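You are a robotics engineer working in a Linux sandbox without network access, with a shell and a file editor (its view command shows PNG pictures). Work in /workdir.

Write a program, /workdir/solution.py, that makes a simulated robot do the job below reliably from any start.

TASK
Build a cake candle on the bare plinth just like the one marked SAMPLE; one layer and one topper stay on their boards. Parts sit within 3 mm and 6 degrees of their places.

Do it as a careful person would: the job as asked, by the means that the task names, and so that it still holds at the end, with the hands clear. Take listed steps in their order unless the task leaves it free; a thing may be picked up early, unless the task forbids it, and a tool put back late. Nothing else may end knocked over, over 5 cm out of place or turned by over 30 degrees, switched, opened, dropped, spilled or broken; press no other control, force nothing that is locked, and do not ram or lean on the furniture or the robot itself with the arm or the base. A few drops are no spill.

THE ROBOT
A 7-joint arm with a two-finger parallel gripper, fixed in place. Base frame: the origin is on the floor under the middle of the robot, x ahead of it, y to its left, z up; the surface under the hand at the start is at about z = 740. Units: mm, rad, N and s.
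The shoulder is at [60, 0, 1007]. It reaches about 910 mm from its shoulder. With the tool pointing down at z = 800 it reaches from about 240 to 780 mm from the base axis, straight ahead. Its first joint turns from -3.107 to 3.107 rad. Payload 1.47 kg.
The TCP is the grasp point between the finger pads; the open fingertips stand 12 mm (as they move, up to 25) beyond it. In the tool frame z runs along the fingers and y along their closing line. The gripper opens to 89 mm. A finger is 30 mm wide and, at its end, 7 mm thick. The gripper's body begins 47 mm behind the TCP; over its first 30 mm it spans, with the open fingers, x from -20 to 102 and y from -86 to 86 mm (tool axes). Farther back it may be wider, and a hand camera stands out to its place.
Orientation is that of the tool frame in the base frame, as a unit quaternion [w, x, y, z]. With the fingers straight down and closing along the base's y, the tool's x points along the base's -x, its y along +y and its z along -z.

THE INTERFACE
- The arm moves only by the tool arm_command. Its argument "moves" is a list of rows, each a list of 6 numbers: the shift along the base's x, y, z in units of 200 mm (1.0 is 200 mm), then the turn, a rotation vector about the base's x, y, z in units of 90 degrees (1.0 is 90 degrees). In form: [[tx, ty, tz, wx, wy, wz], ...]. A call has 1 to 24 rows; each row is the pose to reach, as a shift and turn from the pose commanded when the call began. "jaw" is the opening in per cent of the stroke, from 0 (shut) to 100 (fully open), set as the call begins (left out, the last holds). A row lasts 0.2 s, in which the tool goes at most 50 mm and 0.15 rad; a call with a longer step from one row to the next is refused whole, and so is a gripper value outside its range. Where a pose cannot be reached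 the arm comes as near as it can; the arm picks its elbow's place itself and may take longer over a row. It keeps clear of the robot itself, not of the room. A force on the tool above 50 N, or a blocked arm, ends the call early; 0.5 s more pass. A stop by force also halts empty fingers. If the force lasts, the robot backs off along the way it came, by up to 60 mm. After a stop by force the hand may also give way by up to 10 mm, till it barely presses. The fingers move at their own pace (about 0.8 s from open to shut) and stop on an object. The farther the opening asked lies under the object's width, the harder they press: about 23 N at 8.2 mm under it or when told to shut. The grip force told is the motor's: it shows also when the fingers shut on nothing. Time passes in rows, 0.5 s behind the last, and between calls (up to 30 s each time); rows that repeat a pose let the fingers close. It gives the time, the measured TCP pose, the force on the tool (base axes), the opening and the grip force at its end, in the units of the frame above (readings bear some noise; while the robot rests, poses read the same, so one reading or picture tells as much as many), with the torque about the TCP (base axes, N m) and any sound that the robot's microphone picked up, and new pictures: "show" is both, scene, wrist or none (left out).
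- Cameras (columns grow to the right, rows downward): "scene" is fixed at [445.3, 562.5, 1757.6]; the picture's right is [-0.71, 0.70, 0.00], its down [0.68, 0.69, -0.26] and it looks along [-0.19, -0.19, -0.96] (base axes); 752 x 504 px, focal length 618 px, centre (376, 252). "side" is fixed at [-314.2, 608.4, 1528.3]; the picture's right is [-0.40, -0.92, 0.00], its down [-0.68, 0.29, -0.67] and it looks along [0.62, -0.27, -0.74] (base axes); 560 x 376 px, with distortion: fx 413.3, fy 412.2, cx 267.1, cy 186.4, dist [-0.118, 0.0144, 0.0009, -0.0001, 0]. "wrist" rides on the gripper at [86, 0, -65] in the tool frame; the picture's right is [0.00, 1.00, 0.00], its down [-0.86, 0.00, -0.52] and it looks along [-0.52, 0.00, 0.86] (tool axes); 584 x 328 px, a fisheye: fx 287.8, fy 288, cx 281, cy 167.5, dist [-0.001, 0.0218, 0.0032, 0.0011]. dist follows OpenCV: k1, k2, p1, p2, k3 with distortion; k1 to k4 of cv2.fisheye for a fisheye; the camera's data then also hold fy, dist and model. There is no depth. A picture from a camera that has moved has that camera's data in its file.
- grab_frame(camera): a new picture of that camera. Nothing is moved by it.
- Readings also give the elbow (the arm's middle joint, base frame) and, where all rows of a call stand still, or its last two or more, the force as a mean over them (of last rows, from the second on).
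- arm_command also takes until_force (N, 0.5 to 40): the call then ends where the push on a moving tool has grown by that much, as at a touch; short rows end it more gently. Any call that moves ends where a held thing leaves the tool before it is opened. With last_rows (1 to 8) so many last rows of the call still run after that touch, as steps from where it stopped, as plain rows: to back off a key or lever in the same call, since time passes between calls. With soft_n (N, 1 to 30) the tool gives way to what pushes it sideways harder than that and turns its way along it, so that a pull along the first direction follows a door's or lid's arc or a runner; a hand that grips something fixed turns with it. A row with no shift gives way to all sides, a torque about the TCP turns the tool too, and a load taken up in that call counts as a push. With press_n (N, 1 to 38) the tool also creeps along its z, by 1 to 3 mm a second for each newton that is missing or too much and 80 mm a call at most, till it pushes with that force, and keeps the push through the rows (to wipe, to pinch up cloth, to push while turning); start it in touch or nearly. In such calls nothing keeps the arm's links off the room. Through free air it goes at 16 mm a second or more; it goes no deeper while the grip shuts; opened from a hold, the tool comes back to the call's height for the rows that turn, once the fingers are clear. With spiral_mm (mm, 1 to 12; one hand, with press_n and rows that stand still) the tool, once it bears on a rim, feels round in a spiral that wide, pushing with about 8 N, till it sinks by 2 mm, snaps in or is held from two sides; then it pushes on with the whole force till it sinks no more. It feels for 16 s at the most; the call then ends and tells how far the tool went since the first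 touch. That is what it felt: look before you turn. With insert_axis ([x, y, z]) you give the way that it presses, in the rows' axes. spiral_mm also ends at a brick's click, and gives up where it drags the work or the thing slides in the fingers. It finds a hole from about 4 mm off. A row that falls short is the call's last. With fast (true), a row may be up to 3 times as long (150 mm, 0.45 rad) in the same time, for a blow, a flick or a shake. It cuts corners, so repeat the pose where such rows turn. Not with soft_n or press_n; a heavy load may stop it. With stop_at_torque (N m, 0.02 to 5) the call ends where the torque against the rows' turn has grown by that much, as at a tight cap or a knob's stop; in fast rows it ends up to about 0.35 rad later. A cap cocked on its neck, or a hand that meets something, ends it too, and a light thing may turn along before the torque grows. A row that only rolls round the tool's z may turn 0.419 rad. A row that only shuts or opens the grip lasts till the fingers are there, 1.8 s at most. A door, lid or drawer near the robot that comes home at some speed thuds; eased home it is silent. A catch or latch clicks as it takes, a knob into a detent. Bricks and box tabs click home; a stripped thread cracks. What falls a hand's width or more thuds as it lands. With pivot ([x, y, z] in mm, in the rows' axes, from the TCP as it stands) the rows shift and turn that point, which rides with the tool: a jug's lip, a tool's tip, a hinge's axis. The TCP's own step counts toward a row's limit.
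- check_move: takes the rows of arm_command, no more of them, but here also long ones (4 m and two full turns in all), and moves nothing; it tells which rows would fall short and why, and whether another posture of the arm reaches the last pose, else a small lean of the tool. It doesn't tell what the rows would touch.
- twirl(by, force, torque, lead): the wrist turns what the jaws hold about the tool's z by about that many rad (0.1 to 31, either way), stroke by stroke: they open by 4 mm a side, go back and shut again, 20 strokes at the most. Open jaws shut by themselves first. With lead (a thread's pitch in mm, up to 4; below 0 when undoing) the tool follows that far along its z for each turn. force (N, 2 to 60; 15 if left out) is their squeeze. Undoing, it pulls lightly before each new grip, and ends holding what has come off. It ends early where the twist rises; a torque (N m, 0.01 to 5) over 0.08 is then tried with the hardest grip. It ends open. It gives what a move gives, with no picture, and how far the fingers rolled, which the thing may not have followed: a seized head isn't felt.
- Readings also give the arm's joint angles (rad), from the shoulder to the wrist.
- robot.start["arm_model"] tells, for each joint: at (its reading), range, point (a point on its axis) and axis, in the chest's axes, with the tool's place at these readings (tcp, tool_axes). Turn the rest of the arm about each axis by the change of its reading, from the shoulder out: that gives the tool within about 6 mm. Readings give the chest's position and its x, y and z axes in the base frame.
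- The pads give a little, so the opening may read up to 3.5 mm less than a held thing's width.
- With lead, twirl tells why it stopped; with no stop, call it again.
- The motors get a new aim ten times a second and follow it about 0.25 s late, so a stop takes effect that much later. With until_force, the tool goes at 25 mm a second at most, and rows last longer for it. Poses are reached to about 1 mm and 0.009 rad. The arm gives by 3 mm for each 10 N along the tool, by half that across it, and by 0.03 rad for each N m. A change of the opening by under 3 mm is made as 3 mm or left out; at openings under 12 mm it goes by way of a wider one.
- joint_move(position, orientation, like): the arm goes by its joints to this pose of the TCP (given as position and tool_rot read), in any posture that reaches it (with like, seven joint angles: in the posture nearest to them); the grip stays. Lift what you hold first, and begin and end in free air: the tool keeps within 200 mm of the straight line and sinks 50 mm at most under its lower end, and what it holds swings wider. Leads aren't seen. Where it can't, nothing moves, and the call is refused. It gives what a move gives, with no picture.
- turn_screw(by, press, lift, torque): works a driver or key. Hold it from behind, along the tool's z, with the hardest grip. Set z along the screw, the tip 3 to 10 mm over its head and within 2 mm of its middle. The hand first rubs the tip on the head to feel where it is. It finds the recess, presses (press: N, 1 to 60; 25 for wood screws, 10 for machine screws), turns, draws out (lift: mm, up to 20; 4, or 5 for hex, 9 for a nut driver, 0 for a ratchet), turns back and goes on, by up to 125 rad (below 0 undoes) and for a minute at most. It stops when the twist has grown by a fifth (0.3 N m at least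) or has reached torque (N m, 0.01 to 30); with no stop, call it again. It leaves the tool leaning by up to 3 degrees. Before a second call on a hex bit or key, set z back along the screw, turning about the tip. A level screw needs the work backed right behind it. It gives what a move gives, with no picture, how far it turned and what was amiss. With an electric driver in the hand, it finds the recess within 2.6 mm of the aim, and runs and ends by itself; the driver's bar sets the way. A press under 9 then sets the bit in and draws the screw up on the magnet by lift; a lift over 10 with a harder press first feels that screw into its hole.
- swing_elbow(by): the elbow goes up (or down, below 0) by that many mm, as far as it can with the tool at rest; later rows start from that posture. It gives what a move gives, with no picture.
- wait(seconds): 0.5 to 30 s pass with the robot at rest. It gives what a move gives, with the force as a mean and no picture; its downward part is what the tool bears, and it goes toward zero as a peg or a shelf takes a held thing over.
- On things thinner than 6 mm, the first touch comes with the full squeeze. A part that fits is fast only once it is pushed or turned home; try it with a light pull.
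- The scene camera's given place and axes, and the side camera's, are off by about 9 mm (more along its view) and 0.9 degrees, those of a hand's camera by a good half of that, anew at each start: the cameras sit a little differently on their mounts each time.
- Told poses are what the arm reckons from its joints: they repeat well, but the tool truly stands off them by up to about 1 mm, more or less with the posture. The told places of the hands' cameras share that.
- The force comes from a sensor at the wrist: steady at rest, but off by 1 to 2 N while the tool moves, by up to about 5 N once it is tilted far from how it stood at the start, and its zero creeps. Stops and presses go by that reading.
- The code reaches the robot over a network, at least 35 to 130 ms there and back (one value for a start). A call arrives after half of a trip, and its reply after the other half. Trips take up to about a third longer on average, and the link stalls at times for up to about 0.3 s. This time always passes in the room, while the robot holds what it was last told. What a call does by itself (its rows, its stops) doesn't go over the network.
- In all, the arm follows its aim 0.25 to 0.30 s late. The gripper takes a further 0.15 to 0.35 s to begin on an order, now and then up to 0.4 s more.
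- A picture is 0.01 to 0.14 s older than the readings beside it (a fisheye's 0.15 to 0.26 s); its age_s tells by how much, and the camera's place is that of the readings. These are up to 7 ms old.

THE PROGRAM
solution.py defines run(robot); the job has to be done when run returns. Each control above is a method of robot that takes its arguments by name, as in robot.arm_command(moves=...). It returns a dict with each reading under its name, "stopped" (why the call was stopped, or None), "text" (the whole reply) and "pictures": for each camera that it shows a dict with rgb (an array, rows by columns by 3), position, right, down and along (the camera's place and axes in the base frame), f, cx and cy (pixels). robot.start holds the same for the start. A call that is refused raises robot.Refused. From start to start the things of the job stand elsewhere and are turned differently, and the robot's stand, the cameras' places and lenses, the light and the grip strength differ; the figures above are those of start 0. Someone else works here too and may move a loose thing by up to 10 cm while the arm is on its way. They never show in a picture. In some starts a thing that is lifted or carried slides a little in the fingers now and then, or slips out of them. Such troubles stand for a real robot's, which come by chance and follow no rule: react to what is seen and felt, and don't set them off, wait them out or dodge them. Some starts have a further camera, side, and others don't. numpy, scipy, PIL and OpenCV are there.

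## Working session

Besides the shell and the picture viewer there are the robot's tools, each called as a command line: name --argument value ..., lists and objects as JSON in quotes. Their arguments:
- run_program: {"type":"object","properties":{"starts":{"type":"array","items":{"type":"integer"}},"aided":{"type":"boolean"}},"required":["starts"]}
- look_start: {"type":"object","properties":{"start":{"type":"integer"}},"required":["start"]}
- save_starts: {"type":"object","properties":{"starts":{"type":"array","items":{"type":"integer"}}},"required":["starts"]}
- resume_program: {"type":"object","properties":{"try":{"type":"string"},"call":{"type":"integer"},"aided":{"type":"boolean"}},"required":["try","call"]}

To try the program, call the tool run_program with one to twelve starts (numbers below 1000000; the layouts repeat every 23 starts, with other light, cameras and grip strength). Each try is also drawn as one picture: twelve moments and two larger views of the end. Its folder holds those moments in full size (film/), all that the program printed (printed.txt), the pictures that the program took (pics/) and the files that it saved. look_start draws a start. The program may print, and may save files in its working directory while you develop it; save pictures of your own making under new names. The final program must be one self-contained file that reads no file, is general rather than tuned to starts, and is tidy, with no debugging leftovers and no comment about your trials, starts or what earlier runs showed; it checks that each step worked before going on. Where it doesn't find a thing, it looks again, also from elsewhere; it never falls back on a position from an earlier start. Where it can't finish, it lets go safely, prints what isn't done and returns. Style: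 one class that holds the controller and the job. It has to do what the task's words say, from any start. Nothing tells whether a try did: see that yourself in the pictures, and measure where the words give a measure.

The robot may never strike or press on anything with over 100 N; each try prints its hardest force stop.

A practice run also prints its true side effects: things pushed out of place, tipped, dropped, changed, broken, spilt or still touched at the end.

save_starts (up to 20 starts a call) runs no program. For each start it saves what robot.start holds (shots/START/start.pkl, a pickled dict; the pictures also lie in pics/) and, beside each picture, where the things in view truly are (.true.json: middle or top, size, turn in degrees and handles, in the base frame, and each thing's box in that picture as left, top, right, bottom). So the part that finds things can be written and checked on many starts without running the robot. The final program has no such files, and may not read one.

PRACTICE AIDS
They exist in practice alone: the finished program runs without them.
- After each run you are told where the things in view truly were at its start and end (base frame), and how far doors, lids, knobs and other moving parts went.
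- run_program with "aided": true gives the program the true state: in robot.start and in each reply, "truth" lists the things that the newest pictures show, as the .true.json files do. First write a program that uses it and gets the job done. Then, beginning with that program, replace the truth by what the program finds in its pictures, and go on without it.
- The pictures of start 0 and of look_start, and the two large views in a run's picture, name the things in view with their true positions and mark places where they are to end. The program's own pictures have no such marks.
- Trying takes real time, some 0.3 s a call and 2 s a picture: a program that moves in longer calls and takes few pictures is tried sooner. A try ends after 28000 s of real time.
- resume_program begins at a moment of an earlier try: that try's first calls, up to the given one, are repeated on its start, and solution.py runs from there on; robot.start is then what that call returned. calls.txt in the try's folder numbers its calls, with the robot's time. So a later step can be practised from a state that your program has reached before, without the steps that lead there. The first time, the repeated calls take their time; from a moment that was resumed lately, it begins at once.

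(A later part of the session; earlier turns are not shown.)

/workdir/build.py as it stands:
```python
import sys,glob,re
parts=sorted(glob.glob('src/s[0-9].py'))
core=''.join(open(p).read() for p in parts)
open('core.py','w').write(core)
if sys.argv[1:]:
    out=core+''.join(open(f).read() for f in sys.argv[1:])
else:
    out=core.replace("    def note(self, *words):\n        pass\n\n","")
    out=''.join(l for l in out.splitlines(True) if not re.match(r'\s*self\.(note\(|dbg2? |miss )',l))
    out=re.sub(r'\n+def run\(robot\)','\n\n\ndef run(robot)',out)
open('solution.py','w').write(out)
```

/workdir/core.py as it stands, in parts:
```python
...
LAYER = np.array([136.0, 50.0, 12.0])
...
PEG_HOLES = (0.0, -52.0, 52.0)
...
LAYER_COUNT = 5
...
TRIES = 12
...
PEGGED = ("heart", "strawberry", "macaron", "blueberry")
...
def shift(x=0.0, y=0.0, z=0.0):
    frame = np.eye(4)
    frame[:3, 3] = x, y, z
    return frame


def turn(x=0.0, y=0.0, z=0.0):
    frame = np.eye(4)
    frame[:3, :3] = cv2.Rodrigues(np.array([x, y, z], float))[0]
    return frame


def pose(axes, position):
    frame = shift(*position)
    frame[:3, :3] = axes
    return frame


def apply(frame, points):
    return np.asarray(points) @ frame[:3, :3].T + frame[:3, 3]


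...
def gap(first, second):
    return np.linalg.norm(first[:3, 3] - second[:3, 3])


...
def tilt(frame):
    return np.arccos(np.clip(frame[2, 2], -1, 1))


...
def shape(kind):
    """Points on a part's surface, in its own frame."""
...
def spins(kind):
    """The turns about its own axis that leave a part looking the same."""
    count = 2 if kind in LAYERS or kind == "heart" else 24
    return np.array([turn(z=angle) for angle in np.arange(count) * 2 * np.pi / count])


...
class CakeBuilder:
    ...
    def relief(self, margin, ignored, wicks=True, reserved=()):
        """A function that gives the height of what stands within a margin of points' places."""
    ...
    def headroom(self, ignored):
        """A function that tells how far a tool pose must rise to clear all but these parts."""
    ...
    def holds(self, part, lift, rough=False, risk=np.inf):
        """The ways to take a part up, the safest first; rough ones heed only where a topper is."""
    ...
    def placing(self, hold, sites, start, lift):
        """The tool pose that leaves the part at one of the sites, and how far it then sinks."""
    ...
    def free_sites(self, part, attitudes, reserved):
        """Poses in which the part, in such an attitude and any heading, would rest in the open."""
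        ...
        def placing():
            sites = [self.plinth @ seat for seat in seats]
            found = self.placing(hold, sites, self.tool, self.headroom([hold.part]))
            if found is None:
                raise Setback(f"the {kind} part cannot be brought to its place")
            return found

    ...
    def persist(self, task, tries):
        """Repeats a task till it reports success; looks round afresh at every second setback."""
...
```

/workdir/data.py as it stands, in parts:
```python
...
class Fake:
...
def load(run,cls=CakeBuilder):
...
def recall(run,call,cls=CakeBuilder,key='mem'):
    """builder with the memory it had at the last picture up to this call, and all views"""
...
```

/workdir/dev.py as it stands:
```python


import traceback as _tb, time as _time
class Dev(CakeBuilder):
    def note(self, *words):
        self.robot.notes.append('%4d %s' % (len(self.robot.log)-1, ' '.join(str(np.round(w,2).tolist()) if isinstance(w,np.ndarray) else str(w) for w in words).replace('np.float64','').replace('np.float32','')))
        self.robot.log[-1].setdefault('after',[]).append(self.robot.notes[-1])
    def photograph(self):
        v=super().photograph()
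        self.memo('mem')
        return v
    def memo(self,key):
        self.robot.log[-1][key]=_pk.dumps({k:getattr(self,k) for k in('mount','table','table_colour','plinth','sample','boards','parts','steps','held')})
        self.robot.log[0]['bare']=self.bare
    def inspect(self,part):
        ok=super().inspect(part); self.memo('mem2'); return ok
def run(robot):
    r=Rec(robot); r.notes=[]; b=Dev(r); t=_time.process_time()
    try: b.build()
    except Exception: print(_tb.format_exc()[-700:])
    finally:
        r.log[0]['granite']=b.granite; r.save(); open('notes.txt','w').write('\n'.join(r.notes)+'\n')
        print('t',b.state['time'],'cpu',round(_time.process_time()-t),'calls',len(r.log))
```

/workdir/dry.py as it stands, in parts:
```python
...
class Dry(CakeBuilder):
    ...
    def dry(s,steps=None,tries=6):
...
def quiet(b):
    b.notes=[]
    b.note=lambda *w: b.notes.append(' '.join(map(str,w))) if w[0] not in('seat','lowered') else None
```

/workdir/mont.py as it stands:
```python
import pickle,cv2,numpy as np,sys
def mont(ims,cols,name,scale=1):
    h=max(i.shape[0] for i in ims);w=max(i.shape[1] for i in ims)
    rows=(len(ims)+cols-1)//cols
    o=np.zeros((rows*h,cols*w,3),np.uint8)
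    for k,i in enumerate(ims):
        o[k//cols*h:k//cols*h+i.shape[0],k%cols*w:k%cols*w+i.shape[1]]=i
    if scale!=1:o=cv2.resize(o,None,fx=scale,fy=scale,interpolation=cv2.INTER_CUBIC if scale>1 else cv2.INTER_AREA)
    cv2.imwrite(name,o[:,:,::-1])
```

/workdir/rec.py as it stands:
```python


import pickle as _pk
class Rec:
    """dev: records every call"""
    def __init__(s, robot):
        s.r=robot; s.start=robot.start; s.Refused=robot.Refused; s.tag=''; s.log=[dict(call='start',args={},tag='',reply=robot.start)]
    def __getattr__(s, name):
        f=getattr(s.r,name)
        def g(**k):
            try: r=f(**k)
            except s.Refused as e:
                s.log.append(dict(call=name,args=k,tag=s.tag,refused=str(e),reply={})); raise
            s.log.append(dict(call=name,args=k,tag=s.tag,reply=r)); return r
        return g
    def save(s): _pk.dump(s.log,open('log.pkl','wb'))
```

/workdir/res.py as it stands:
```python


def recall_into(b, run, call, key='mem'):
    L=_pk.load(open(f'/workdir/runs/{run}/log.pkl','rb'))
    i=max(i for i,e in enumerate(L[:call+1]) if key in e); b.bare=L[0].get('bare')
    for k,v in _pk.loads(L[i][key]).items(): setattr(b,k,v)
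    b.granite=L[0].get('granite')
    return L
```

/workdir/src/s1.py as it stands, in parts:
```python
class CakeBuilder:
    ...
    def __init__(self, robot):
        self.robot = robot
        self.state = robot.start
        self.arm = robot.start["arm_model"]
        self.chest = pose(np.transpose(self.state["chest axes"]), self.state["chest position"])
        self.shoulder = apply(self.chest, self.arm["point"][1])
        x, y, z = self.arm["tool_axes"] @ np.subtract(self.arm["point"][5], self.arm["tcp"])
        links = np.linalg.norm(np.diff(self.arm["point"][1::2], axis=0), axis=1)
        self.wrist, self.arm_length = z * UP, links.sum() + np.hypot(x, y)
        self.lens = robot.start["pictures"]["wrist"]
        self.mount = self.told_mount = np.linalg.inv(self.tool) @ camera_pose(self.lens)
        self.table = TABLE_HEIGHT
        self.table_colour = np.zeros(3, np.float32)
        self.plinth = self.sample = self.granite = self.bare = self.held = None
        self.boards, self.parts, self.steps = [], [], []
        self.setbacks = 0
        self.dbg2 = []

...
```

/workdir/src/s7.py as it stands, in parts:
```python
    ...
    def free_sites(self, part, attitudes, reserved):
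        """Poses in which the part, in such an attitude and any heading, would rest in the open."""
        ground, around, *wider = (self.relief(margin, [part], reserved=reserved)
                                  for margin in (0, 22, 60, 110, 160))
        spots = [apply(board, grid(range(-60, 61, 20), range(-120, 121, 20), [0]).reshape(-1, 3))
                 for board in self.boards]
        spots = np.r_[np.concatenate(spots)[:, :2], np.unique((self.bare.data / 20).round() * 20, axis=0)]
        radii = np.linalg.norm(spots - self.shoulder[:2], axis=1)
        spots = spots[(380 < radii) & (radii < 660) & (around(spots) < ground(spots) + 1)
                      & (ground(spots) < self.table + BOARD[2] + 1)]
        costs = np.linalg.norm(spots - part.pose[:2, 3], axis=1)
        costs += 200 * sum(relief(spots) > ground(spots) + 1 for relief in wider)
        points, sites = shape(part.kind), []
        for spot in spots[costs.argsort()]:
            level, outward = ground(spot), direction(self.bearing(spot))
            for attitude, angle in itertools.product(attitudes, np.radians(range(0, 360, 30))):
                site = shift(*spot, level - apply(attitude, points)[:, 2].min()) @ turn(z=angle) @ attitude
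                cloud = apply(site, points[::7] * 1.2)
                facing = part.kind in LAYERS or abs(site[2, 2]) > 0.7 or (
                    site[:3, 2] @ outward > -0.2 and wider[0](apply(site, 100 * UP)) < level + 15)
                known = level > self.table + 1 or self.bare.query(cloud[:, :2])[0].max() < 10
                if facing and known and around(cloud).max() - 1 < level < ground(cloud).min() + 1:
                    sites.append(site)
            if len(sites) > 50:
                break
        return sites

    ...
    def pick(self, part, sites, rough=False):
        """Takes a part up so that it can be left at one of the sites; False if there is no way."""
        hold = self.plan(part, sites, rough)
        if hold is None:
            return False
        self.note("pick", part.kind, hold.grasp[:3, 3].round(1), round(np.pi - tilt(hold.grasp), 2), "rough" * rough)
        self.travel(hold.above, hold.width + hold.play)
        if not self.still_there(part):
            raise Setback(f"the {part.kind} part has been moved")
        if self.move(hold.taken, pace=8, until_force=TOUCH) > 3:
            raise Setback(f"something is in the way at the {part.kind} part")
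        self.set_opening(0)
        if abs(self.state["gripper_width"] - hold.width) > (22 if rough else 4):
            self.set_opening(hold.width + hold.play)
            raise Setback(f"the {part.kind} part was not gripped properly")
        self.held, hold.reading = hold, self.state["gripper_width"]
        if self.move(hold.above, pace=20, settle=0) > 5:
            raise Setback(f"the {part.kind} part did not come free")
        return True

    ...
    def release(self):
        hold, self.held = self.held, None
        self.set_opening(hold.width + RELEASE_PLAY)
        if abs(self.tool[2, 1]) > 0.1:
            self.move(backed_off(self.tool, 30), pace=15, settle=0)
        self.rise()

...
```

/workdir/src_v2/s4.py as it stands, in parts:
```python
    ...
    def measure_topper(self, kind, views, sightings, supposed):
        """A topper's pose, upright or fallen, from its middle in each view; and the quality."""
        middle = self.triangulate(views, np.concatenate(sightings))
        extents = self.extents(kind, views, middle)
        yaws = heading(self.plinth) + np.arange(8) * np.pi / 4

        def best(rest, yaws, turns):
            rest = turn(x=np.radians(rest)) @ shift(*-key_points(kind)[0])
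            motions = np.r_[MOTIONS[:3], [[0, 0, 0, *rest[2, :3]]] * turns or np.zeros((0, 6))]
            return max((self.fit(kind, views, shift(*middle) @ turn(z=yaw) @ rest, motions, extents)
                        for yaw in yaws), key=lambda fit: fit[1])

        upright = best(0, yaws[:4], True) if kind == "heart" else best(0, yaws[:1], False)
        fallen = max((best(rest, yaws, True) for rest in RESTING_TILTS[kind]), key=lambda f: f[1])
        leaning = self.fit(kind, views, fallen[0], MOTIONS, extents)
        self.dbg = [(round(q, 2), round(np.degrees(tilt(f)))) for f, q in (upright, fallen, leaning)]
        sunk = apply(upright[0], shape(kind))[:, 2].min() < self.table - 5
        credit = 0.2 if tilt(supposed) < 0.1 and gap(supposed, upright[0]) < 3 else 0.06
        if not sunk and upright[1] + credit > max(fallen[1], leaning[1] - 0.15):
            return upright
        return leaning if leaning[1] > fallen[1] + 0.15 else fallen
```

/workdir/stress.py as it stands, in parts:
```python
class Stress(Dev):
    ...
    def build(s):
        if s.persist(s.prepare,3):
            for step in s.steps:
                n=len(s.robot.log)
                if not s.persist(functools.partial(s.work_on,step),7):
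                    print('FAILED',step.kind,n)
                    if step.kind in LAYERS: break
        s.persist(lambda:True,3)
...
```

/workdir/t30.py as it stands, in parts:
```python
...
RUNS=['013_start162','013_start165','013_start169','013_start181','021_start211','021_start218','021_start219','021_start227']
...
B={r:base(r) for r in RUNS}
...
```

run_program --starts '[312,313,314,315,316,317]' --aided true

```text
start 312: the program ran to its end; ended at 803 s after 439 calls; force stops 0; side effects: none; picture: runs/026_start312/film.png
truly, at the start (base frame, mm): cake plinth middle [414.0, 357.0, 791.0], turned -74.0 degrees; brown wax layer middle [721.0, 269.0, 758.0], turned -57.0 degrees; pink wax layer middle [587.0, 183.0, 758.0], turned -57.0 degrees; yellow wax layer middle [184.0, 519.0, 758.0], turned -61.0 degrees; cream wax layer middle [654.0, 226.0, 758.0], turned -57.0 degrees; white wax layer middle [254.0, 558.0, 758.0], turned -61.0 degrees; cream swirl middle [126.0, 488.0, 761.0], turned -61.0 degrees; cream swirl middle [531.0, 148.0, 761.0], turned -57.0 degrees; wax macaron middle [559.0, 104.0, 756.0], turned -57.0 degrees; wax heart middle [503.0, 192.0, 759.0], turned -57.0 degrees; wax strawberry middle [101.0, 533.0, 759.0], turned -61.0 degrees; macaron layer board middle [625.0, 208.0, 751.0], turned -57.0 degrees
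truly, at the end (base frame, mm): cake plinth middle [414.0, 357.0, 791.0], turned -74.0 degrees; brown wax layer middle [414.0, 358.0, 762.0], turned -74.0 degrees; pink wax layer middle [414.0, 358.0, 774.0], turned -73.0 degrees; yellow wax layer middle [414.0, 358.0, 786.0], turned -73.0 degrees; cream wax layer middle [414.0, 358.0, 798.0], turned -74.0 degrees; white wax layer middle [413.0, 358.0, 810.0], turned -74.0 degrees; cream swirl middle [421.0, 333.0, 825.0], turned -54.0 degrees; cream swirl middle [407.0, 383.0, 825.0], turned -144.0 degrees; wax macaron middle [399.0, 408.0, 820.0], turned -105.0 degrees; wax heart middle [414.0, 358.0, 822.0], turned -74.0 degrees; wax strawberry middle [428.0, 308.0, 823.0], turned -148.0 degrees; wax blueberry middle [151.0, 442.0, 756.0], turned -61.0 degrees; strawberry layer board middle [224.0, 541.0, 751.0], turned -61.0 degrees; green wax layer middle [324.0, 596.0, 758.0], turned -61.0 degrees; macaron layer board middle [625.0, 209.0, 751.0], turned -58.0 degrees; sample cake candle middle [554.0, 583.0, 791.0], turned -26.0 degrees
t 802.7 cpu 121 calls 440

start 313: the program ran to its end; ended at 1013 s after 560 calls; force stops 0; side effects: none; picture: runs/026_start313/film.png
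truly, at the start (base frame, mm): cake plinth middle [442.0, 394.0, 791.0], turned -49.0 degrees; brown wax layer middle [752.0, 330.0, 758.0], turned -60.0 degrees; pink wax layer middle [614.0, 249.0, 758.0], turned -60.0 degrees; yellow wax layer middle [222.0, 535.0, 758.0], turned -44.0 degrees; cream wax layer middle [683.0, 289.0, 758.0], turned -60.0 degrees; white wax layer middle [277.0, 593.0, 758.0], turned -44.0 degrees; cream swirl middle [176.0, 487.0, 761.0], turned -44.0 degrees; cream swirl middle [557.0, 216.0, 761.0], turned -60.0 degrees; wax macaron middle [583.0, 171.0, 756.0], turned -60.0 degrees; wax heart middle [531.0, 261.0, 759.0], turned -60.0 degrees; wax strawberry middle [139.0, 523.0, 759.0], turned -44.0 degrees; wax blueberry middle [214.0, 451.0, 756.0], turned -44.0 degrees; macaron layer board middle [654.0, 272.0, 751.0], turned -60.0 degrees
truly, at the end (base frame, mm): 
FAILED macaron 328
t 1013.1 cpu 207 calls 561

start 314: the program ran to its end; ended at 888 s after 488 calls; force stops 0; side effects: none; picture: runs/026_start314/film.png
truly, at the start (base frame, mm): cake plinth middle [394.0, 488.0, 791.0], turned -134.0 degrees; brown wax layer middle [596.0, 363.0, 758.0], turned -47.0 degrees; pink wax layer middle [480.0, 253.0, 758.0], turned -47.0 degrees; yellow wax layer middle [195.0, 608.0, 758.0], turned -41.0 degrees; cream wax layer middle [538.0, 308.0, 758.0], turned -47.0 degrees; white wax layer middle [247.0, 669.0, 758.0], turned -41.0 degrees; cream swirl middle [152.0, 558.0, 761.0], turned -41.0 degrees; cream swirl middle [432.0, 207.0, 761.0], turned -47.0 degrees; wax macaron middle [468.0, 169.0, 756.0], turned -47.0 degrees; wax heart middle [396.0, 245.0, 759.0],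 turned -47.0 degrees; wax strawberry middle [113.0, 592.0, 759.0], turned -41.0 degrees; macaron layer board middle [513.0, 284.0, 751.0], turned -47.0 degrees
truly, at the end (base frame, mm): cake plinth middle [413.0, 549.0, 791.0], turned -135.0 degrees; brown wax layer middle [413.0, 549.0, 762.0], turned 45.0 degrees; pink wax layer middle [413.0, 549.0, 774.0], turned 45.0 degrees; yellow wax layer middle [413.0, 549.0, 786.0], turned -135.0 degrees; cream wax layer middle [413.0, 550.0, 798.0], turned 45.0 degrees; white wax layer middle [414.0, 549.0, 810.0], turned -134.0 degrees; cream swirl middle [395.0, 531.0, 825.0], turned -140.0 degrees; cream swirl middle [432.0, 567.0, 825.0], turned -25.0 degrees; wax macaron middle [378.0, 512.0, 820.0], turned -131.0 degrees; wax heart middle [414.0, 549.0, 823.0], turned 45.0 degrees; wax strawberry middle [450.0, 587.0, 823.0], turned -52.0 degrees; wax blueberry middle [192.0, 524.0, 756.0], turned -41.0 degrees; strawberry layer board middle [225.0, 643.0, 751.0], turned -41.0 degrees; green wax layer middle [300.0, 729.0, 758.0], turned -41.0 degrees; sample cake candle middle [593.0, 599.0, 791.0], turned -27.0 degrees; macaron layer board middle [513.0, 284.0, 751.0], turned -47.0 degrees
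t 887.7 cpu 121 calls 489

start 315: the program ran to its end; ended at 728 s after 411 calls; force stops 0; side effects: none; picture: runs/026_start315/film.png
truly, at the start (base frame, mm): cake plinth middle [380.0, 497.0, 791.0], turned -78.0 degrees; brown wax layer middle [587.0, 377.0, 758.0], turned -23.0 degrees; pink wax layer middle [524.0, 230.0, 758.0], turned -23.0 degrees; yellow wax layer middle [139.0, 595.0, 758.0], turned -40.0 degrees; cream wax layer middle [556.0, 303.0, 758.0], turned -23.0 degrees; white wax layer middle [190.0, 656.0, 758.0], turned -40.0 degrees; cream swirl middle [96.0, 545.0, 761.0], turned -40.0 degrees; cream swirl middle [498.0, 169.0, 761.0], turned -23.0 degrees; wax macaron middle [546.0, 149.0, 756.0], turned -23.0 degrees; wax heart middle [451.0, 189.0, 759.0], turned -23.0 degrees; wax strawberry middle [56.0, 579.0, 759.0], turned -40.0 degrees
truly, at the end (base frame, mm): cake plinth middle [380.0, 497.0, 791.0], turned -78.0 degrees; brown wax layer middle [380.0, 498.0, 762.0], turned -78.0 degrees; pink wax layer middle [381.0, 498.0, 774.0], turned -77.0 degrees; yellow wax layer middle [381.0, 498.0, 786.0], turned -77.0 degrees; cream wax layer middle [381.0, 498.0, 798.0], turned -78.0 degrees; white wax layer middle [380.0, 497.0, 810.0], turned -78.0 degrees; cream swirl middle [386.0, 473.0, 825.0], turned -23.0 degrees; cream swirl middle [375.0, 523.0, 825.0], turned -145.0 degrees; wax macaron middle [369.0, 548.0, 820.0], turned -140.0 degrees; wax heart middle [380.0, 497.0, 823.0], turned 103.0 degrees; wax strawberry middle [391.0, 446.0, 823.0], turned -45.0 degrees; wax blueberry middle [136.0, 511.0, 756.0], turned -40.0 degrees; strawberry layer board middle [169.0, 630.0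, 751.0], turned -40.0 degrees; sample cake candle middle [492.0, 625.0, 791.0], turned -56.0 degrees; green wax layer middle [242.0, 717.0, 758.0], turned -40.0 degrees; macaron layer board middle [542.0, 272.0, 751.0], turned -23.0 degrees
t 728.3 cpu 85 calls 412

start 316: the program ran to its end; ended at 746 s after 414 calls; force stops 0; side effects: none; picture: runs/026_start316/film.png
truly, at the start (base frame, mm): cake plinth middle [418.0, 517.0, 791.0], turned -47.0 degrees; brown wax layer middle [723.0, 425.0, 758.0], turned -46.0 degrees; pink wax layer middle [607.0, 315.0, 758.0], turned -46.0 degrees; yellow wax layer middle [256.0, 660.0, 758.0], turned -46.0 degrees; cream wax layer middle [665.0, 370.0, 758.0], turned -46.0 degrees; white wax layer middle [314.0, 716.0, 758.0], turned -46.0 degrees; cream swirl middle [209.0, 615.0, 761.0], turned -46.0 degrees; cream swirl middle [560.0, 269.0, 761.0], turned -46.0 degrees; wax macaron middle [595.0, 231.0, 756.0], turned -46.0 degrees; wax heart middle [501.0, 241.0, 756.0], turned -54.0 degrees; wax strawberry middle [173.0, 653.0, 759.0], turned -46.0 degrees
truly, at the end (base frame, mm): cake plinth middle [418.0, 517.0, 791.0], turned -47.0 degrees; brown wax layer middle [418.0, 517.0, 762.0], turned -47.0 degrees; pink wax layer middle [418.0, 517.0, 774.0], turned -47.0 degrees; yellow wax layer middle [418.0, 518.0, 786.0], turned -47.0 degrees; cream wax layer middle [418.0, 518.0, 798.0], turned -47.0 degrees; white wax layer middle [418.0, 517.0, 810.0], turned -48.0 degrees; cream swirl middle [436.0, 498.0, 825.0], turned 23.0 degrees; cream swirl middle [400.0, 536.0, 825.0], turned -104.0 degrees; wax macaron middle [384.0, 555.0, 820.0], turned -19.0 degrees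; wax heart middle [418.0, 517.0, 823.0], turned -48.0 degrees; wax strawberry middle [453.0, 478.0, 823.0], turned -42.0 degrees; wax blueberry middle [245.0, 577.0, 756.0], turned -44.0 degrees; strawberry layer board middle [290.0, 692.0, 751.0], turned -46.0 degrees; sample cake candle middle [572.0, 632.0, 791.0], turned -35.0 degrees; green wax layer middle [372.0, 771.0, 758.0], turned -46.0 degrees; macaron layer board middle [640.0, 346.0, 751.0], turned -46.0 degrees
t 746.2 cpu 84 calls 415

start 317: the program ran to its end; ended at 653 s after 384 calls; force stops 0; side effects: none; picture: runs/026_start317/film.png
truly, at the start (base frame, mm): cake plinth middle [397.0, 471.0, 791.0], turned -119.0 degrees; brown wax layer middle [538.0, 370.0, 758.0], turned -24.0 degrees; pink wax layer middle [472.0, 224.0, 758.0], turned -24.0 degrees; yellow wax layer middle [177.0, 604.0, 758.0], turned -62.0 degrees; cream wax layer middle [505.0, 297.0, 758.0], turned -24.0 degrees; white wax layer middle [248.0, 642.0, 758.0], turned -62.0 degrees; cream swirl middle [119.0, 573.0, 761.0], turned -62.0 degrees; cream swirl middle [445.0, 164.0, 761.0], turned -24.0 degrees; wax macaron middle [493.0, 143.0, 756.0], turned -24.0 degrees; wax heart middle [398.0, 186.0, 759.0], turned -24.0 degrees; wax strawberry middle [95.0, 618.0, 759.0], turned -62.0 degrees; macaron layer board middle [491.0, 266.0, 751.0], turned -24.0 degrees; wax blueberry middle [144.0, 527.0, 756.0], turned -62.0 degrees
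truly, at the end (base frame, mm): cake plinth middle [397.0, 471.0, 791.0], turned -119.0 degrees; brown wax layer middle [398.0, 472.0, 762.0], turned 62.0 degrees; pink wax layer middle [398.0, 472.0, 774.0], turned 61.0 degrees; yellow wax layer middle [397.0, 472.0, 786.0], turned -119.0 degrees; cream wax layer middle [397.0, 472.0, 798.0], turned 61.0 degrees; white wax layer middle [397.0, 471.0, 810.0], turned -118.0 degrees; cream swirl middle [385.0, 449.0, 825.0], turned -166.0 degrees; cream swirl middle [410.0, 495.0, 825.0], turned -7.0 degrees; wax macaron middle [423.0, 518.0, 829.0], turned 109.0 degrees; wax heart middle [397.0, 471.0, 823.0], turned 61.0 degrees; wax strawberry middle [372.0, 426.0, 823.0], turned -161.0 degrees; wax blueberry middle [144.0, 527.0, 756.0], turned -61.0 degrees; strawberry layer board middle [218.0, 626.0, 751.0], turned -62.0 degrees; macaron layer board middle [491.0, 267.0, 751.0], turned -24.0 degrees; green wax layer middle [318.0, 680.0, 758.0], turned -61.0 degrees; sample cake candle middle [554.0, 599.0, 791.0], turned -61.0 degrees
t 653.0 cpu 82 calls 385
```

```bash
cd /workdir && for r in 313 317; do echo == $r; awk '/FORCED DROP macaron/{on=1} /pick swirl/{if(on&&n++>0)exit} on' runs/026_start$r/notes.txt | grep -v -E " plinth \(|close " | uniq -f1 | cut -c1-150 | head -40; done
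```

```text
== 313
 341 FORCED DROP macaron [397.0, 488.0, 892.0]
 342 ## Setback: the macaron part slipped out of the fingers.
 346 measured macaron 0.0 [((0.0), 0), ((0.0), 90), ((0.0), 90)] [396.3, 488.1, 746.2]
 346 measured macaron 0.0 [((0.0), 0), ((0.0), 90), ((0.0), 90)] [396.3, 488.1, 781.2]
 346 measured macaron 0.0 [((0.0), 0), ((0.0), 90), ((0.0), 90)] [396.3, 488.1, 811.2]
 346 measured macaron 0.0 [((0.0), 0), ((0.0), 90), ((0.0), 90)] [389.0, 481.3, 721.2]
 350 measured macaron 0.0 [((0.0), 0), ((0.0), 90), ((0.0), 90)] [396.3, 488.1, 746.2]
 350 measured macaron 0.0 [((0.0), 0), ((0.0), 90), ((0.0), 90)] [396.3, 488.1, 781.2]
 350 measured macaron 0.0 [((0.0), 0), ((0.0), 90), ((0.0), 90)] [396.3, 488.1, 811.2]
 350 measured macaron 0.0 [((0.0), 0), ((0.0), 90), ((0.0), 90)] [389.0, 481.2, 721.2]
 350    truth macaron [272.0, 391.0, 755.0] tilt 144 yaw 24.0 | LOST [124.3, 97.1, -4.3] tilt 0
 380 measured macaron 0.64 [((0.64), 0), ((0.64), 180), ((0.74), 167)] [272.6, 389.8, 749.1]
 380 measured macaron 0.64 [((0.64), 0), ((0.64), 180), ((0.75), 168)] [272.6, 389.8, 749.1]
 380    truth macaron [272.0, 391.0, 755.0] tilt 144 yaw 24.0 | found [0.6, -1.2, -1.3] tilt 0
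 380 seat macaron [-1.9, 180.3, -67.0, 0.0]
 380 pick macaron [-0.0, 0.0, 24.9] 0.0 
 391 lowered macaron 7.6 1.4
 392 pushed 6.9
 394 spiral 7.6
 394 ## Setback: the macaron part did not go down to its seat.
 428 measured macaron 0.96 [((0.96), 0), ((0.96), 180), ((0.96), 179)] [278.5, 391.5, 759.3]
 428 measured macaron 0.96 [((0.96), 0), ((0.96), 180), ((0.96), 178)] [278.5, 391.5, 759.3]
 428    truth macaron [278.0, 392.0, 753.0] tilt 180 yaw 25.0 | found [0.5, -0.5, 0.7] tilt 180
 428 seat macaron [0.6, 175.4, -58.0, 180.0]
 428 pick macaron [-0.0, 0.0, -9.1] 3.14 rough
 434 aside macaron [320.0, 360.0, 767.0] 3.14
 444 measured macaron 0.96 [((0.96), 0), ((0.96), 180), ((0.96), 178)] [319.2, 359.9, 759.0]
 444 measured macaron 0.96 [((0.96), 0), ((0.96), 180), ((0.96), 180)] [319.2, 359.9, 759.0]
 444 seat macaron [-50.6, 169.4, -58.0, 180.0]
 444 pick macaron [0.0, -0.0, -9.1] 3.14 rough
 450 aside macaron [320.0, 360.0, 767.0] 3.14
 460 measured macaron 0.98 [((0.98), 0), ((0.98), 180), ((0.98), 179)] [321.4, 360.7, 758.8]
 460    truth macaron [321.0, 361.0, 753.0] tilt 180 yaw 25.0 | found [0.4, -0.3, 0.7] tilt 180
 460 seat macaron [-51.6, 167.4, -58.0, 180.0]
 460 pick macaron [-0.0, -0.0, -9.1] 3.14 rough
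 466 aside macaron [320.0, 360.0, 767.0] 3.14
 476 measured macaron 0.96 [((0.96), 0), ((0.96), 180), ((0.96), 179)] [319.8, 360.1, 758.5]
 476 measured macaron 0.96 [((0.96), 0), ((0.96), 180), ((0.96), 179)] [319.8, 360.1, 758.6]
 476    truth macaron [320.0, 360.0, 753.0] tilt 180 yaw 26.0 | found [-0.2, 0.1, 0.7] tilt 180
 476 seat macaron [-50.8, 168.9, -58.0, 180.0]
== 317
 258 FORCED DROP macaron [510.0, 276.0, 900.0]
 259 ## Setback: the macaron part slipped out of the fingers.
 263 measured macaron 0.0 [((0.0), 0), ((0.0), 90), ((0.0), 90)] [509.1, 275.8, 747.4]
 263 measured macaron 0.79 [((0.79), 0), ((0.79), 180), ((0.81), 174)] [526.1, 199.0, 755.3]
 263    truth macaron [527.0, 200.0, 765.0] tilt 180 yaw 93.0 | found [-0.9, -1.0, -7.1] tilt 0
 263 seat macaron [-226.8, -245.1, -64.0, 0.0]
 263 pick macaron [0.0, 0.0, 27.4] 0.0 
 274 lowered macaron 0.0 0.0
 281 measured macaron 0.9 [((0.9), 0), ((0.9), 180), ((0.91), 177)] [422.2, 517.3, 818.8]
 281 measured macaron 0.9 [((0.9), 0), ((0.91), 180), ((0.91), 178)] [422.2, 517.3, 818.8]
 281    truth macaron [423.0, 518.0, 829.0] tilt 180 yaw 109.0 | found [-0.8, -0.7, -7.1] tilt 0
 281 seat macaron [0.4, -0.3, 0.0, 0.0]
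 285 measured swirl 0.79 [((0.79), 0), ((0.67), 128), ((0.79), 172)] [119.3, 571.1, 754.3]
 285 measured swirl 0.76 [((0.76), 0), ((0.66), 128), ((0.76), 178)] [119.3, 571.1, 754.4]
 285    truth swirl [119.0, 573.0, 761.0] tilt 0 yaw -62.0 | found [0.3, -1.9, 1.4] tilt 0
 285 seat swirl [-21.1, 291.0, -64.0, 0.0]
 285 pick swirl [0.0, 0.0, 26.4] 0.0 
 294 FORCED DROP swirl [284.0, 505.0, 881.0]
 295 ## Setback: the swirl part slipped out of the fingers.
 299 measured swirl 0.0 [((0.0), 0), ((0.0), 90), ((0.0), 90)] [283.8, 504.0, 747.4]
 299 measured swirl 0.9 [((0.9), 0), ((0.83), 128), ((0.89), 149)] [241.8, 518.5, 741.7]
 299    truth swirl [242.0, 519.0, 749.0] tilt 0 yaw -105.0 | found [-0.2, -0.5, 1.4] tilt 0
 299 seat swirl [-7.8, 158.3, -76.0, 0.0]
```

View /workdir/runs/026_start313/film.png

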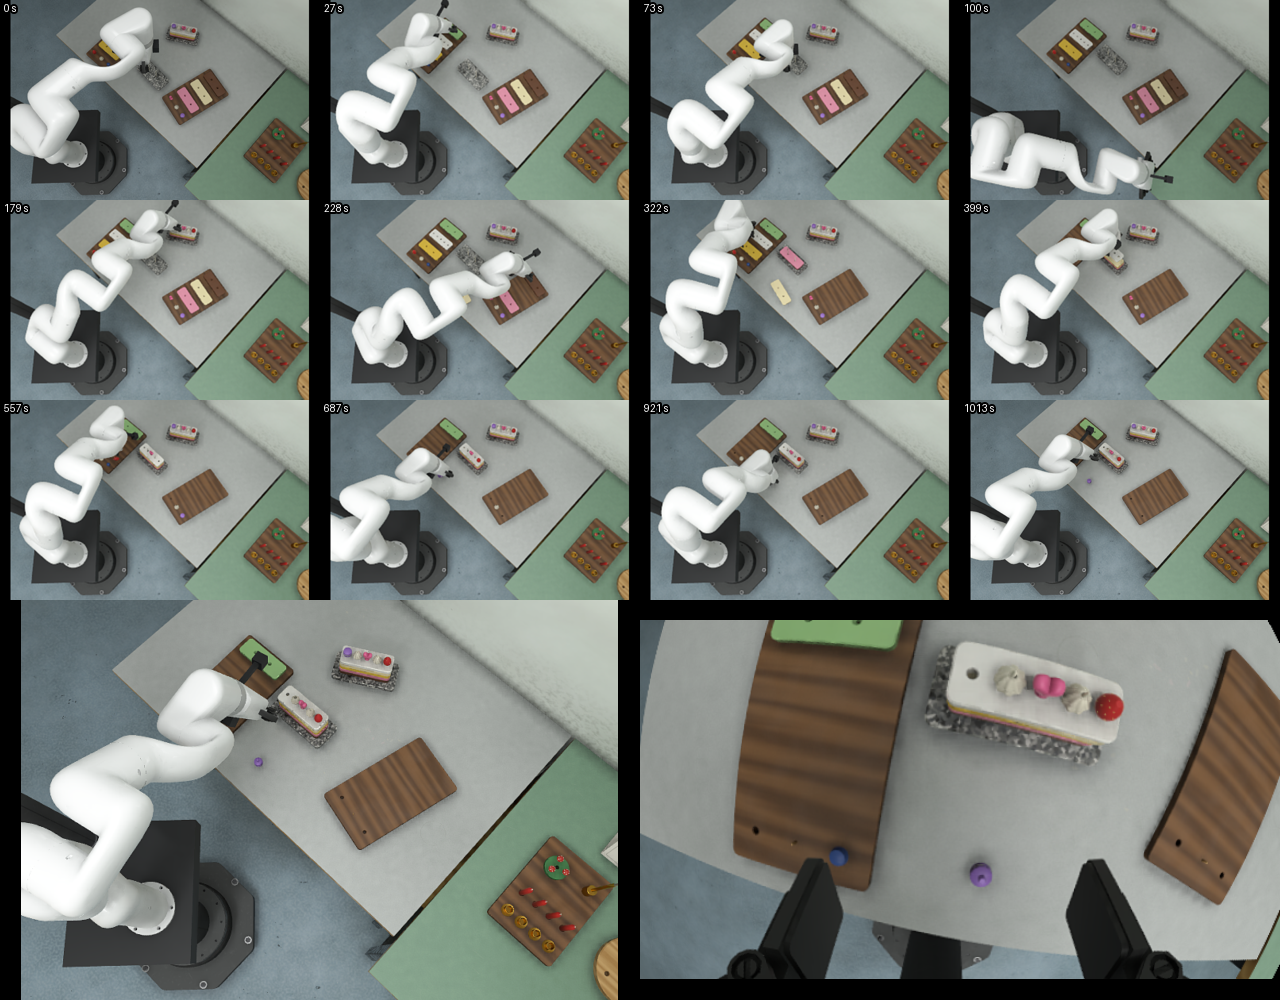

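```bash
cd /workdir && cat > t44.py <<'E'
from data import *
b,V,L=recall('026_start313',428,key='mem2')
p=[q for q in b.parts if q.kind=='macaron'][0]; print(p.pose.round(2),b.table)
att=turn(x=np.pi/2)@spins('macaron'); t=time.time()
S=b.free_sites(p,att,()); print(len(S),time.time()-t,np.unique([s[:2,3] for s in S],axis=0),np.unique(np.round([s[:3,2] for s in S],1),axis=0))
lift=b.headroom([p]); H=list(b.holds(p,lift)); print(len(H),sorted({round(np.pi-tilt(h.grasp),1) for h in H}))
for h in H:
    if np.pi-tilt(h.grasp)<2.7:
        goals=[g for g in S@h.grasp if g[2,2]<0.1 and abs(g[2,1])<0.6]
        print(round(np.pi-tilt(h.grasp),1),h.grasp[:3,3].round(1),len(goals),sum(lift(g,(h.width,h.width+7),15) is not None for g in goals),b.placing(h,S,h.taken,lift) is not None)
E
python3 t44.py 2>&1 | head -30
```

```text
[[ -0.67   0.74   0.   278.49]
 [  0.74   0.67   0.   391.53]
 [  0.     0.    -1.   758.15]
 [  0.     0.     0.     1.  ]] 740.1533587668407
144 0.26576828956604004 [[320. 280.]] [[-0.5  0.9  0. ]
 [ 0.   1.   0. ]
 [ 0.5  0.9  0. ]
 [ 0.9 -0.5  0. ]
 [ 0.9  0.5  0. ]
 [ 1.  -0.   0. ]]
72 [np.float64(2.6), np.float64(2.8), np.float64(3.0), np.float64(3.1)]
2.6 [  1.8   3.1 -13.4] 30 6 False
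2.6 [  0.1   0.2 -13.7] 30 0 False
2.6 [  0.5   0.9 -15. ] 30 0 False
2.6 [  1.8   3.1 -13.4] 30 6 False
2.6 [  0.1   0.2 -13.7] 30 0 False
2.6 [  0.5   0.9 -15. ] 30 0 False
```

```bash
cd /workdir && cat dry.py t30.py
```

```text
from data import *
import core
class Dry(CakeBuilder):
    _t=None; verbose=True
    @property
    def tool(s): return CakeBuilder.tool.fget(s) if s._t is None else s._t
    def travel(s,goal,opening=None):
        if s.solve(s.within_reach(s.raised(goal))) is None or s.solve(goal) is None: raise Setback('unreachable')
        s._t=goal
    def move(s,*g,**o): s._t=g[-1]; return 0
    def command(s,p,**o): s._t=p[-1]
    def set_opening(s,o): s.state=dict(s.state,gripper_width=s._w if o==0 else o)
    def plan(s,*a):
        h=super().plan(*a)
        if h: s._w=h.width
        return h
    def still_there(s,p): return True
    def inspect(s,p): return True
    def watch_plinth(s,g): pass
    def lower(s,goal,slide=0,force=0): s._t=goal; return 0
    def rise(s): pass
    def take_stock(s,w=None): raise Setback('stock')
    def drag(s,part,way):
        super().drag(part,way)
        P=apply(part.pose,shape(part.kind)); c=P.mean(0); part.pose=shift(*c[:2])@turn(z=heading(part.pose))
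        part.pose[2,3]=s.relief(0,[part])(apply(part.pose,shape(part.kind))).max()
    def dry(s,steps=None,tries=6):
        s.held=None
        for st in steps or [x for x in s.steps if not x.done]:
            for k in range(tries):
                try:
                    if s.work_on(st): break
                except Setback as e: s.note('SETBACK',e); return False
            else: s.note('LOOP'); return False
        return True
def quiet(b):
    b.notes=[]
    b.note=lambda *w: b.notes.append(' '.join(map(str,w))) if w[0] not in('seat','lowered') else None
# random fallen states of toppers / layers near the cake: does the planner get them home?
from dry import *
import sys, multiprocessing as mp
RUNS=['013_start162','013_start165','013_start169','013_start181','021_start211','021_start218','021_start219','021_start227']
def base(run):
    L=pickle.load(open(f'runs/{run}/log.pkl','rb')); out={}
    for e in L:
        if 'mem' in e:
            m=pickle.loads(e['mem']); n=sum(s.done for s in m['steps'])
            if m['steps'] and m['held'] is None and len([p for p in m['parts']])==12-n: out.setdefault(n,e['mem'])
    bare=L[0].get('bare') or pickle.loads(out[0]).get('bare')
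    return L[0]['reply'],out,bare
B={r:base(r) for r in RUNS}
def case(seed):
    rng=np.random.default_rng(seed); run=RUNS[seed%len(RUNS)]; start,mems,bare=B[run]
    f=Fake(); f.start=start; b=Dry(f); n=int(rng.integers(LO,HI))
    for k,v in pickle.loads(mems[n]).items(): setattr(b,k,v)
    for q in b.parts: q.dropped=False
    b.bare=bare; quiet(b); st=b.steps[n]; p=[q for q in b.parts if q.kind==st.kind][0]; P=shape(p.kind)
    ground=b.relief(0,[p])
    for _ in range(1000):
        if p.kind in LAYERS: att=turn(z=rng.normal()*0.4)
        else:
            t=rng.choice([0 if p.kind=='swirl' else RESTING_TILTS[p.kind][0],*RESTING_TILTS[p.kind]])
            att=turn(z=rng.uniform(0,6.28)*(t>0))@turn(x=np.radians(t))
        T=b.plinth@shift(rng.uniform(-130,130),rng.uniform(-100,100))@att; C=apply(T,P); g=ground(C)
        if np.mean(g>g.max()-1)<(0.999 if g.max()<b.table+5 else 0.8) or g.max()>b.table+77: continue
        T[2,3]+=g.max()-C[:,2].min(); p.pose=T; break
    where=apply(np.linalg.inv(b.plinth),T[:3,3]).round(); t0=time.time()
    try: ok=b.dry([st])
    except Exception as e: ok=False; b.notes.append(repr(e))
    return seed,ok,run[-3:],p.kind,where,round(np.degrees(tilt(T))),round(np.degrees(np.arctan2(*(np.linalg.inv(b.plinth)@T)[1::-1,2 if p.kind not in LAYERS else 0]))),round(time.time()-t0),b.notes
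if __name__=='__main__':
    LO,HI,a,z=map(int,sys.argv[1:5])
    with mp.Pool(NP:=__import__('os').cpu_count()) as pool: R=pool.map(case,range(a,z),1)
    print(NP,sum(r[1] for r in R),len(R),'time',np.percentile([r[7] for r in R],[50,90,100]),'actions',np.bincount([sum(n.startswith(('pick','drag')) for n in r[8]) for r in R]))
    for r in R:
        if not r[1]: print(*r[:8],' | '.join(r[8])[:130])
```

```bash
cd /workdir && sed -i 's/            if len(sites) > 50:/            if len(sites) > 50 * len(attitudes):/' src/s7.py && python3 build.py rec.py dev.py && cat > t45.py <<'E'
# inverted macarons anywhere
from t30 import *
def case2(seed):
    rng=np.random.default_rng(seed); run=RUNS[seed%len(RUNS)]; start,mems,bare=B[run]
    f=Fake(); f.start=start; b=Dry(f)
    for n in (5,6,7):
        for k,v in pickle.loads(mems[n]).items(): setattr(b,k,v)
        if b.steps[n].kind=='macaron': break
    for q in b.parts: q.dropped=False
    b.bare=bare; quiet(b); st=b.steps[n]; p=[q for q in b.parts if q.kind==st.kind][0]; P=shape(p.kind); ground=b.relief(0,[p]); home=p.pose[:3,3]
    for _ in range(1000):
        u=rng.random(); T=shift(*home*u+(1-u)*b.plinth[:3,3]+rng.normal(size=3)*60)@turn(z=rng.uniform(0,6))@turn(x=np.radians(TILT)); C=apply(T,P); g=ground(C)
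        if np.ptp(g)>1 or g.max()>b.table+77 or np.hypot(*T[:2,3])<440: continue
        T[2,3]+=g.max()-C[:,2].min(); p.pose=T; break
    t0=time.time()
    try: ok=b.dry([st])
    except Exception as e: ok=False; b.notes.append(repr(e))
    return seed,ok,run[-3:],apply(np.linalg.inv(b.plinth),T[:3,3]).round(),round(time.time()-t0),b.notes
if __name__=='__main__':
    TILT,a,z=map(int,sys.argv[1:4])
    with mp.Pool(2) as pool: R=pool.map(case2,range(a,z),1)
    print(sum(r[1] for r in R),len(R),'time',np.percentile([r[4] for r in R],[50,90,100]),'actions',np.bincount([sum(n.startswith(('pick','drag')) for n in r[5]) for r in R]))
    for r in R:
        if not r[1] or z-a<5: print(*r[:5],' | '.join(r[5])[:190])
E
timeout 550 python3 t45.py 180 0 24
```

```text
24 24 time [ 7.  9. 17.] actions [ 0  0 23  1]
```

```bash
cd /workdir && grep -E "heart" runs/026_start316/notes.txt | grep -v close | uniq -f1 | cut -c1-140 | head -8; python3 - <<'E'
def sub(f,a,b):
    s=open(f).read(); assert s.count(a)==1,(f,a,s.count(a)); open(f,'w').write(s.replace(a,b))
sub('src/s1.py','''        self.setbacks = 0
''','''        self.last_rest = {}         # by kind, where the hand first took a part or last left it
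        self.setbacks = 0
''')
sub('src/s4.py','''        sunk = apply(upright[0], shape(kind))[:, 2].min() < self.table - 5
''','')
sub('src/s4.py','''        if not sunk and upright[1] + credit > max(fallen[1], leaning[1] - 0.15):
            return upright
        return leaning if leaning[1] > fallen[1] + 0.15 else fallen
''','''        if self.can_stand(kind, upright[0]) and upright[1] + credit > max(fallen[1], leaning[1] - 0.15):
            return upright
        return leaning if leaning[1] > fallen[1] + 0.15 else fallen

    def can_stand(self, kind, frame):
        """Whether a topper may be upright there; one with a peg doesn't land that way by chance."""
        if kind in PEGGED and kind in self.last_rest:
            holes = [self.plinth @ shift(along, 0, LAYER_COUNT * LAYER[2]) for along in PEG_HOLES]
            return any(gap(frame, place) < 8 for place in (self.last_rest[kind], *holes))
        return apply(frame, shape(kind))[:, 2].min() > self.table - 5
''')
sub('src/s7.py','''        self.held, hold.reading = hold, self.state["gripper_width"]
''','''        self.held, hold.reading = hold, self.state["gripper_width"]
        self.last_rest.setdefault(part.kind, part.pose)
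''')
sub('src/s7.py','''        hold, self.held = self.held, None
''','''        hold, self.held = self.held, None
        self.last_rest[hold.part.kind] = hold.part.pose
''')
E
python3 build.py rec.py dev.py; python3 t44.py | tail -3
```

```text
  42 ## The sample, from the bottom up: brown, pink, yellow, cream, white, heart, strawberry, macaron
 193 measured heart 0.94 [((0.94), 0), ((0.6), 92), ((0.6), 46)] [500.9, 241.8, 748.4]
 193 measured heart 0.94 [((0.94), 0), ((0.6), 92), ((0.71), 22)] [500.9, 241.8, 748.5]
 193    truth heart [501.0, 241.0, 756.0] tilt 0 yaw -54.0 | found [-0.1, 0.8, -0.4] tilt 0
 193 seat heart [-259.7, 124.7, -67.0, 6.8]
 193 pick heart [0.0, 0.0, 27.9] 0.0 
 200 FORCED DROP heart [501.0, 241.0, 821.0]
 201 ## Setback: the heart part slipped out of the fingers.
2.6 [  1.8   3.1 -13.4] 261 53 True
2.6 [  0.1   0.2 -13.7] 261 0 False
2.6 [  0.5   0.9 -15. ] 261 0 False
```

```bash
cd /workdir && sed -i "s/'parts','steps','held')/'parts','steps','held','last_rest')/" dev.py && cat > e6.py <<'E'


def run(robot):
    r=Rec(robot); r.notes=[]
    L0=_pk.load(open(f'/workdir/runs/{RUN}/log.pkl','rb')); now=robot.start; r.start=L0[0]['reply']; r.log[0]['reply']=r.start
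    b=Dev(r); L=recall_into(b,RUN,CALL); b.state=dict([e['reply'] for e in L[:CALL+1] if 'tool_rot' in e['reply']][-1]); del L,L0
    b.held=None; exec(SETUP)
    try:
        for step in [s for s in b.steps if not s.done][:NSTEPS]:
            if not b.persist(functools.partial(b.work_on,step),TRIES): print('FAILED',step.kind); break
        b.persist(lambda:True,3)
    except Exception: print(_tb.format_exc()[-700:])
    finally:
        r.log[0]['granite']=b.granite; r.save(); open('notes.txt','w').write('\n'.join(r.notes)+'\n')
E
cat > cfg.py <<'E'

RUN,CALL,NSTEPS='026_start313',428,1
SETUP="b.last_rest['macaron']=shift(0,0,0)"
E
python3 build.py rec.py dev.py res.py cfg.py e6.py; grep -n -E "^ ?42[6-9]" runs/026_start313/calls.txt | cut -c1-100
```

```text
426:426 786.5 s grab_frame
427:427 788.4 s arm_command
428:428 788.4 s grab_frame
429:429 798.5 s arm_command
```

resume_program --try "026_start313" --call 428 --aided true

```text
start 313: the program ran to its end; ended at 896 s after 55 calls; force stops 0; side effects: none; picture: runs/027_start313/film.png
truly, at the start (base frame, mm): cake plinth middle [442.0, 394.0, 791.0], turned -49.0 degrees; brown wax layer middle [752.0, 330.0, 758.0], turned -60.0 degrees; pink wax layer middle [614.0, 249.0, 758.0], turned -60.0 degrees; yellow wax layer middle [222.0, 535.0, 758.0], turned -44.0 degrees; cream wax layer middle [683.0, 289.0, 758.0], turned -60.0 degrees; white wax layer middle [277.0, 593.0, 758.0], turned -44.0 degrees; cream swirl middle [176.0, 487.0, 761.0], turned -44.0 degrees; cream swirl middle [557.0, 216.0, 761.0], turned -60.0 degrees; wax macaron middle [583.0, 171.0, 756.0], turned -60.0 degrees; wax heart middle [531.0, 261.0, 759.0], turned -60.0 degrees; wax strawberry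 middle [139.0, 523.0, 759.0], turned -44.0 degrees; wax blueberry middle [214.0, 451.0, 756.0], turned -44.0 degrees; macaron layer board middle [654.0, 272.0, 751.0], turned -60.0 degrees
truly, at the end (base frame, mm): cake plinth middle [439.0, 480.0, 791.0], turned -44.0 degrees; brown wax layer middle [439.0, 480.0, 762.0], turned -44.0 degrees; pink wax layer middle [439.0, 480.0, 774.0], turned -44.0 degrees; yellow wax layer middle [439.0, 481.0, 786.0], turned -44.0 degrees; cream wax layer middle [439.0, 480.0, 798.0], turned -45.0 degrees; white wax layer middle [439.0, 480.0, 810.0], turned -44.0 degrees; cream swirl middle [176.0, 487.0, 761.0], turned -44.0 degrees; cream swirl middle [557.0, 216.0, 761.0], turned -60.0 degrees; wax macaron middle [402.0, 516.0, 820.0], turned -168.0 degrees; wax heart middle [440.0, 480.0, 823.0], turned 137.0 degrees; wax strawberry middle [477.0, 444.0, 823.0], turned 150.0 degrees; strawberry layer board middle [254.0, 568.0, 751.0], turned -44.0 degrees; wax blueberry middle [214.0, 451.0, 756.0], turned -44.0 degrees; green wax layer middle [332.0, 650.0, 758.0], turned -44.0 degrees; sample cake candle middle [606.0, 611.0, 791.0], turned -16.0 degrees
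```

```bash
cd /workdir && cat runs/027_start313/printed.txt; grep -v -E " plinth \(|close " runs/027_start313/notes.txt | uniq -f1 | cut -c1-130 | head -20
cat > cfg_top.py <<'E'

STRESS_KINDS=('heart','strawberry','macaron','swirl')
def STRESS_WHEN(s,h):
    d0=np.linalg.norm((h.taken-s.plinth)[:2,3]); u=s.rng.random(); 
    if u<0.2: return lambda p: p[2,3]>h.taken[2,3]+40
    d=s.rng.random()*d0
    return lambda p: np.linalg.norm((p-s.plinth)[:2,3])<max(d,60)
E
sed -i 's/functools.partial(s.work_on,step),7)/functools.partial(s.work_on,step),9)/' stress.py; python3 build.py rec.py dev.py cfg_top.py stress.py
```

```text
   4 measured macaron 0.97 [((0.97), 0), ((0.97), 180), ((0.97), 179)] [278.2, 391.6, 758.5]
   4 measured macaron 0.97 [((0.97), 0), ((0.97), 180), ((0.98), 179)] [278.2, 391.6, 758.5]
   4 seat macaron [0.8, 175.5, -58.0, 180.0]
   4 pick macaron [0.9, -3.5, -13.4] 2.6 
  10 aside macaron [347.0, 348.0, 767.0] 1.57
  20 measured macaron 0.95 [((0.95), 0), ((0.95), 180), ((0.94), 177)] [326.5, 385.5, 758.2]
  20 measured macaron 0.97 [((0.97), 0), ((0.97), 180), ((0.97), 179)] [326.5, 385.5, 758.3]
  20 seat macaron [-37.8, 146.0, -58.0, 180.0]
  20 pick macaron [-2.5, -2.5, -13.4] 2.6 
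  28 aside macaron [347.0, 348.0, 767.0] 1.57
  38 measured macaron 0.96 [((0.53), 0), ((0.96), 90), ((0.96), 92)] [339.5, 360.6, 751.2]
  38 measured macaron 0.73 [((0.48), 0), ((0.73), 90), ((0.72), 97)] [339.9, 360.0, 749.2]
  38 seat macaron [-64.6, 154.7, -65.1, 90.0]
  38 pick macaron [0.0, 17.8, 18.1] 1.4 
  49 lowered macaron 0.4 2.3
  55 measured macaron 0.97 [((0.97), 0), ((0.97), 180), ((0.97), 179)] [401.9, 515.5, 818.0]
  55 measured macaron 0.97 [((0.97), 0), ((0.97), 180), ((0.97), 179)] [401.9, 515.5, 818.1]
  55 seat macaron [-0.1, 0.8, 0.0, 0.0]
```

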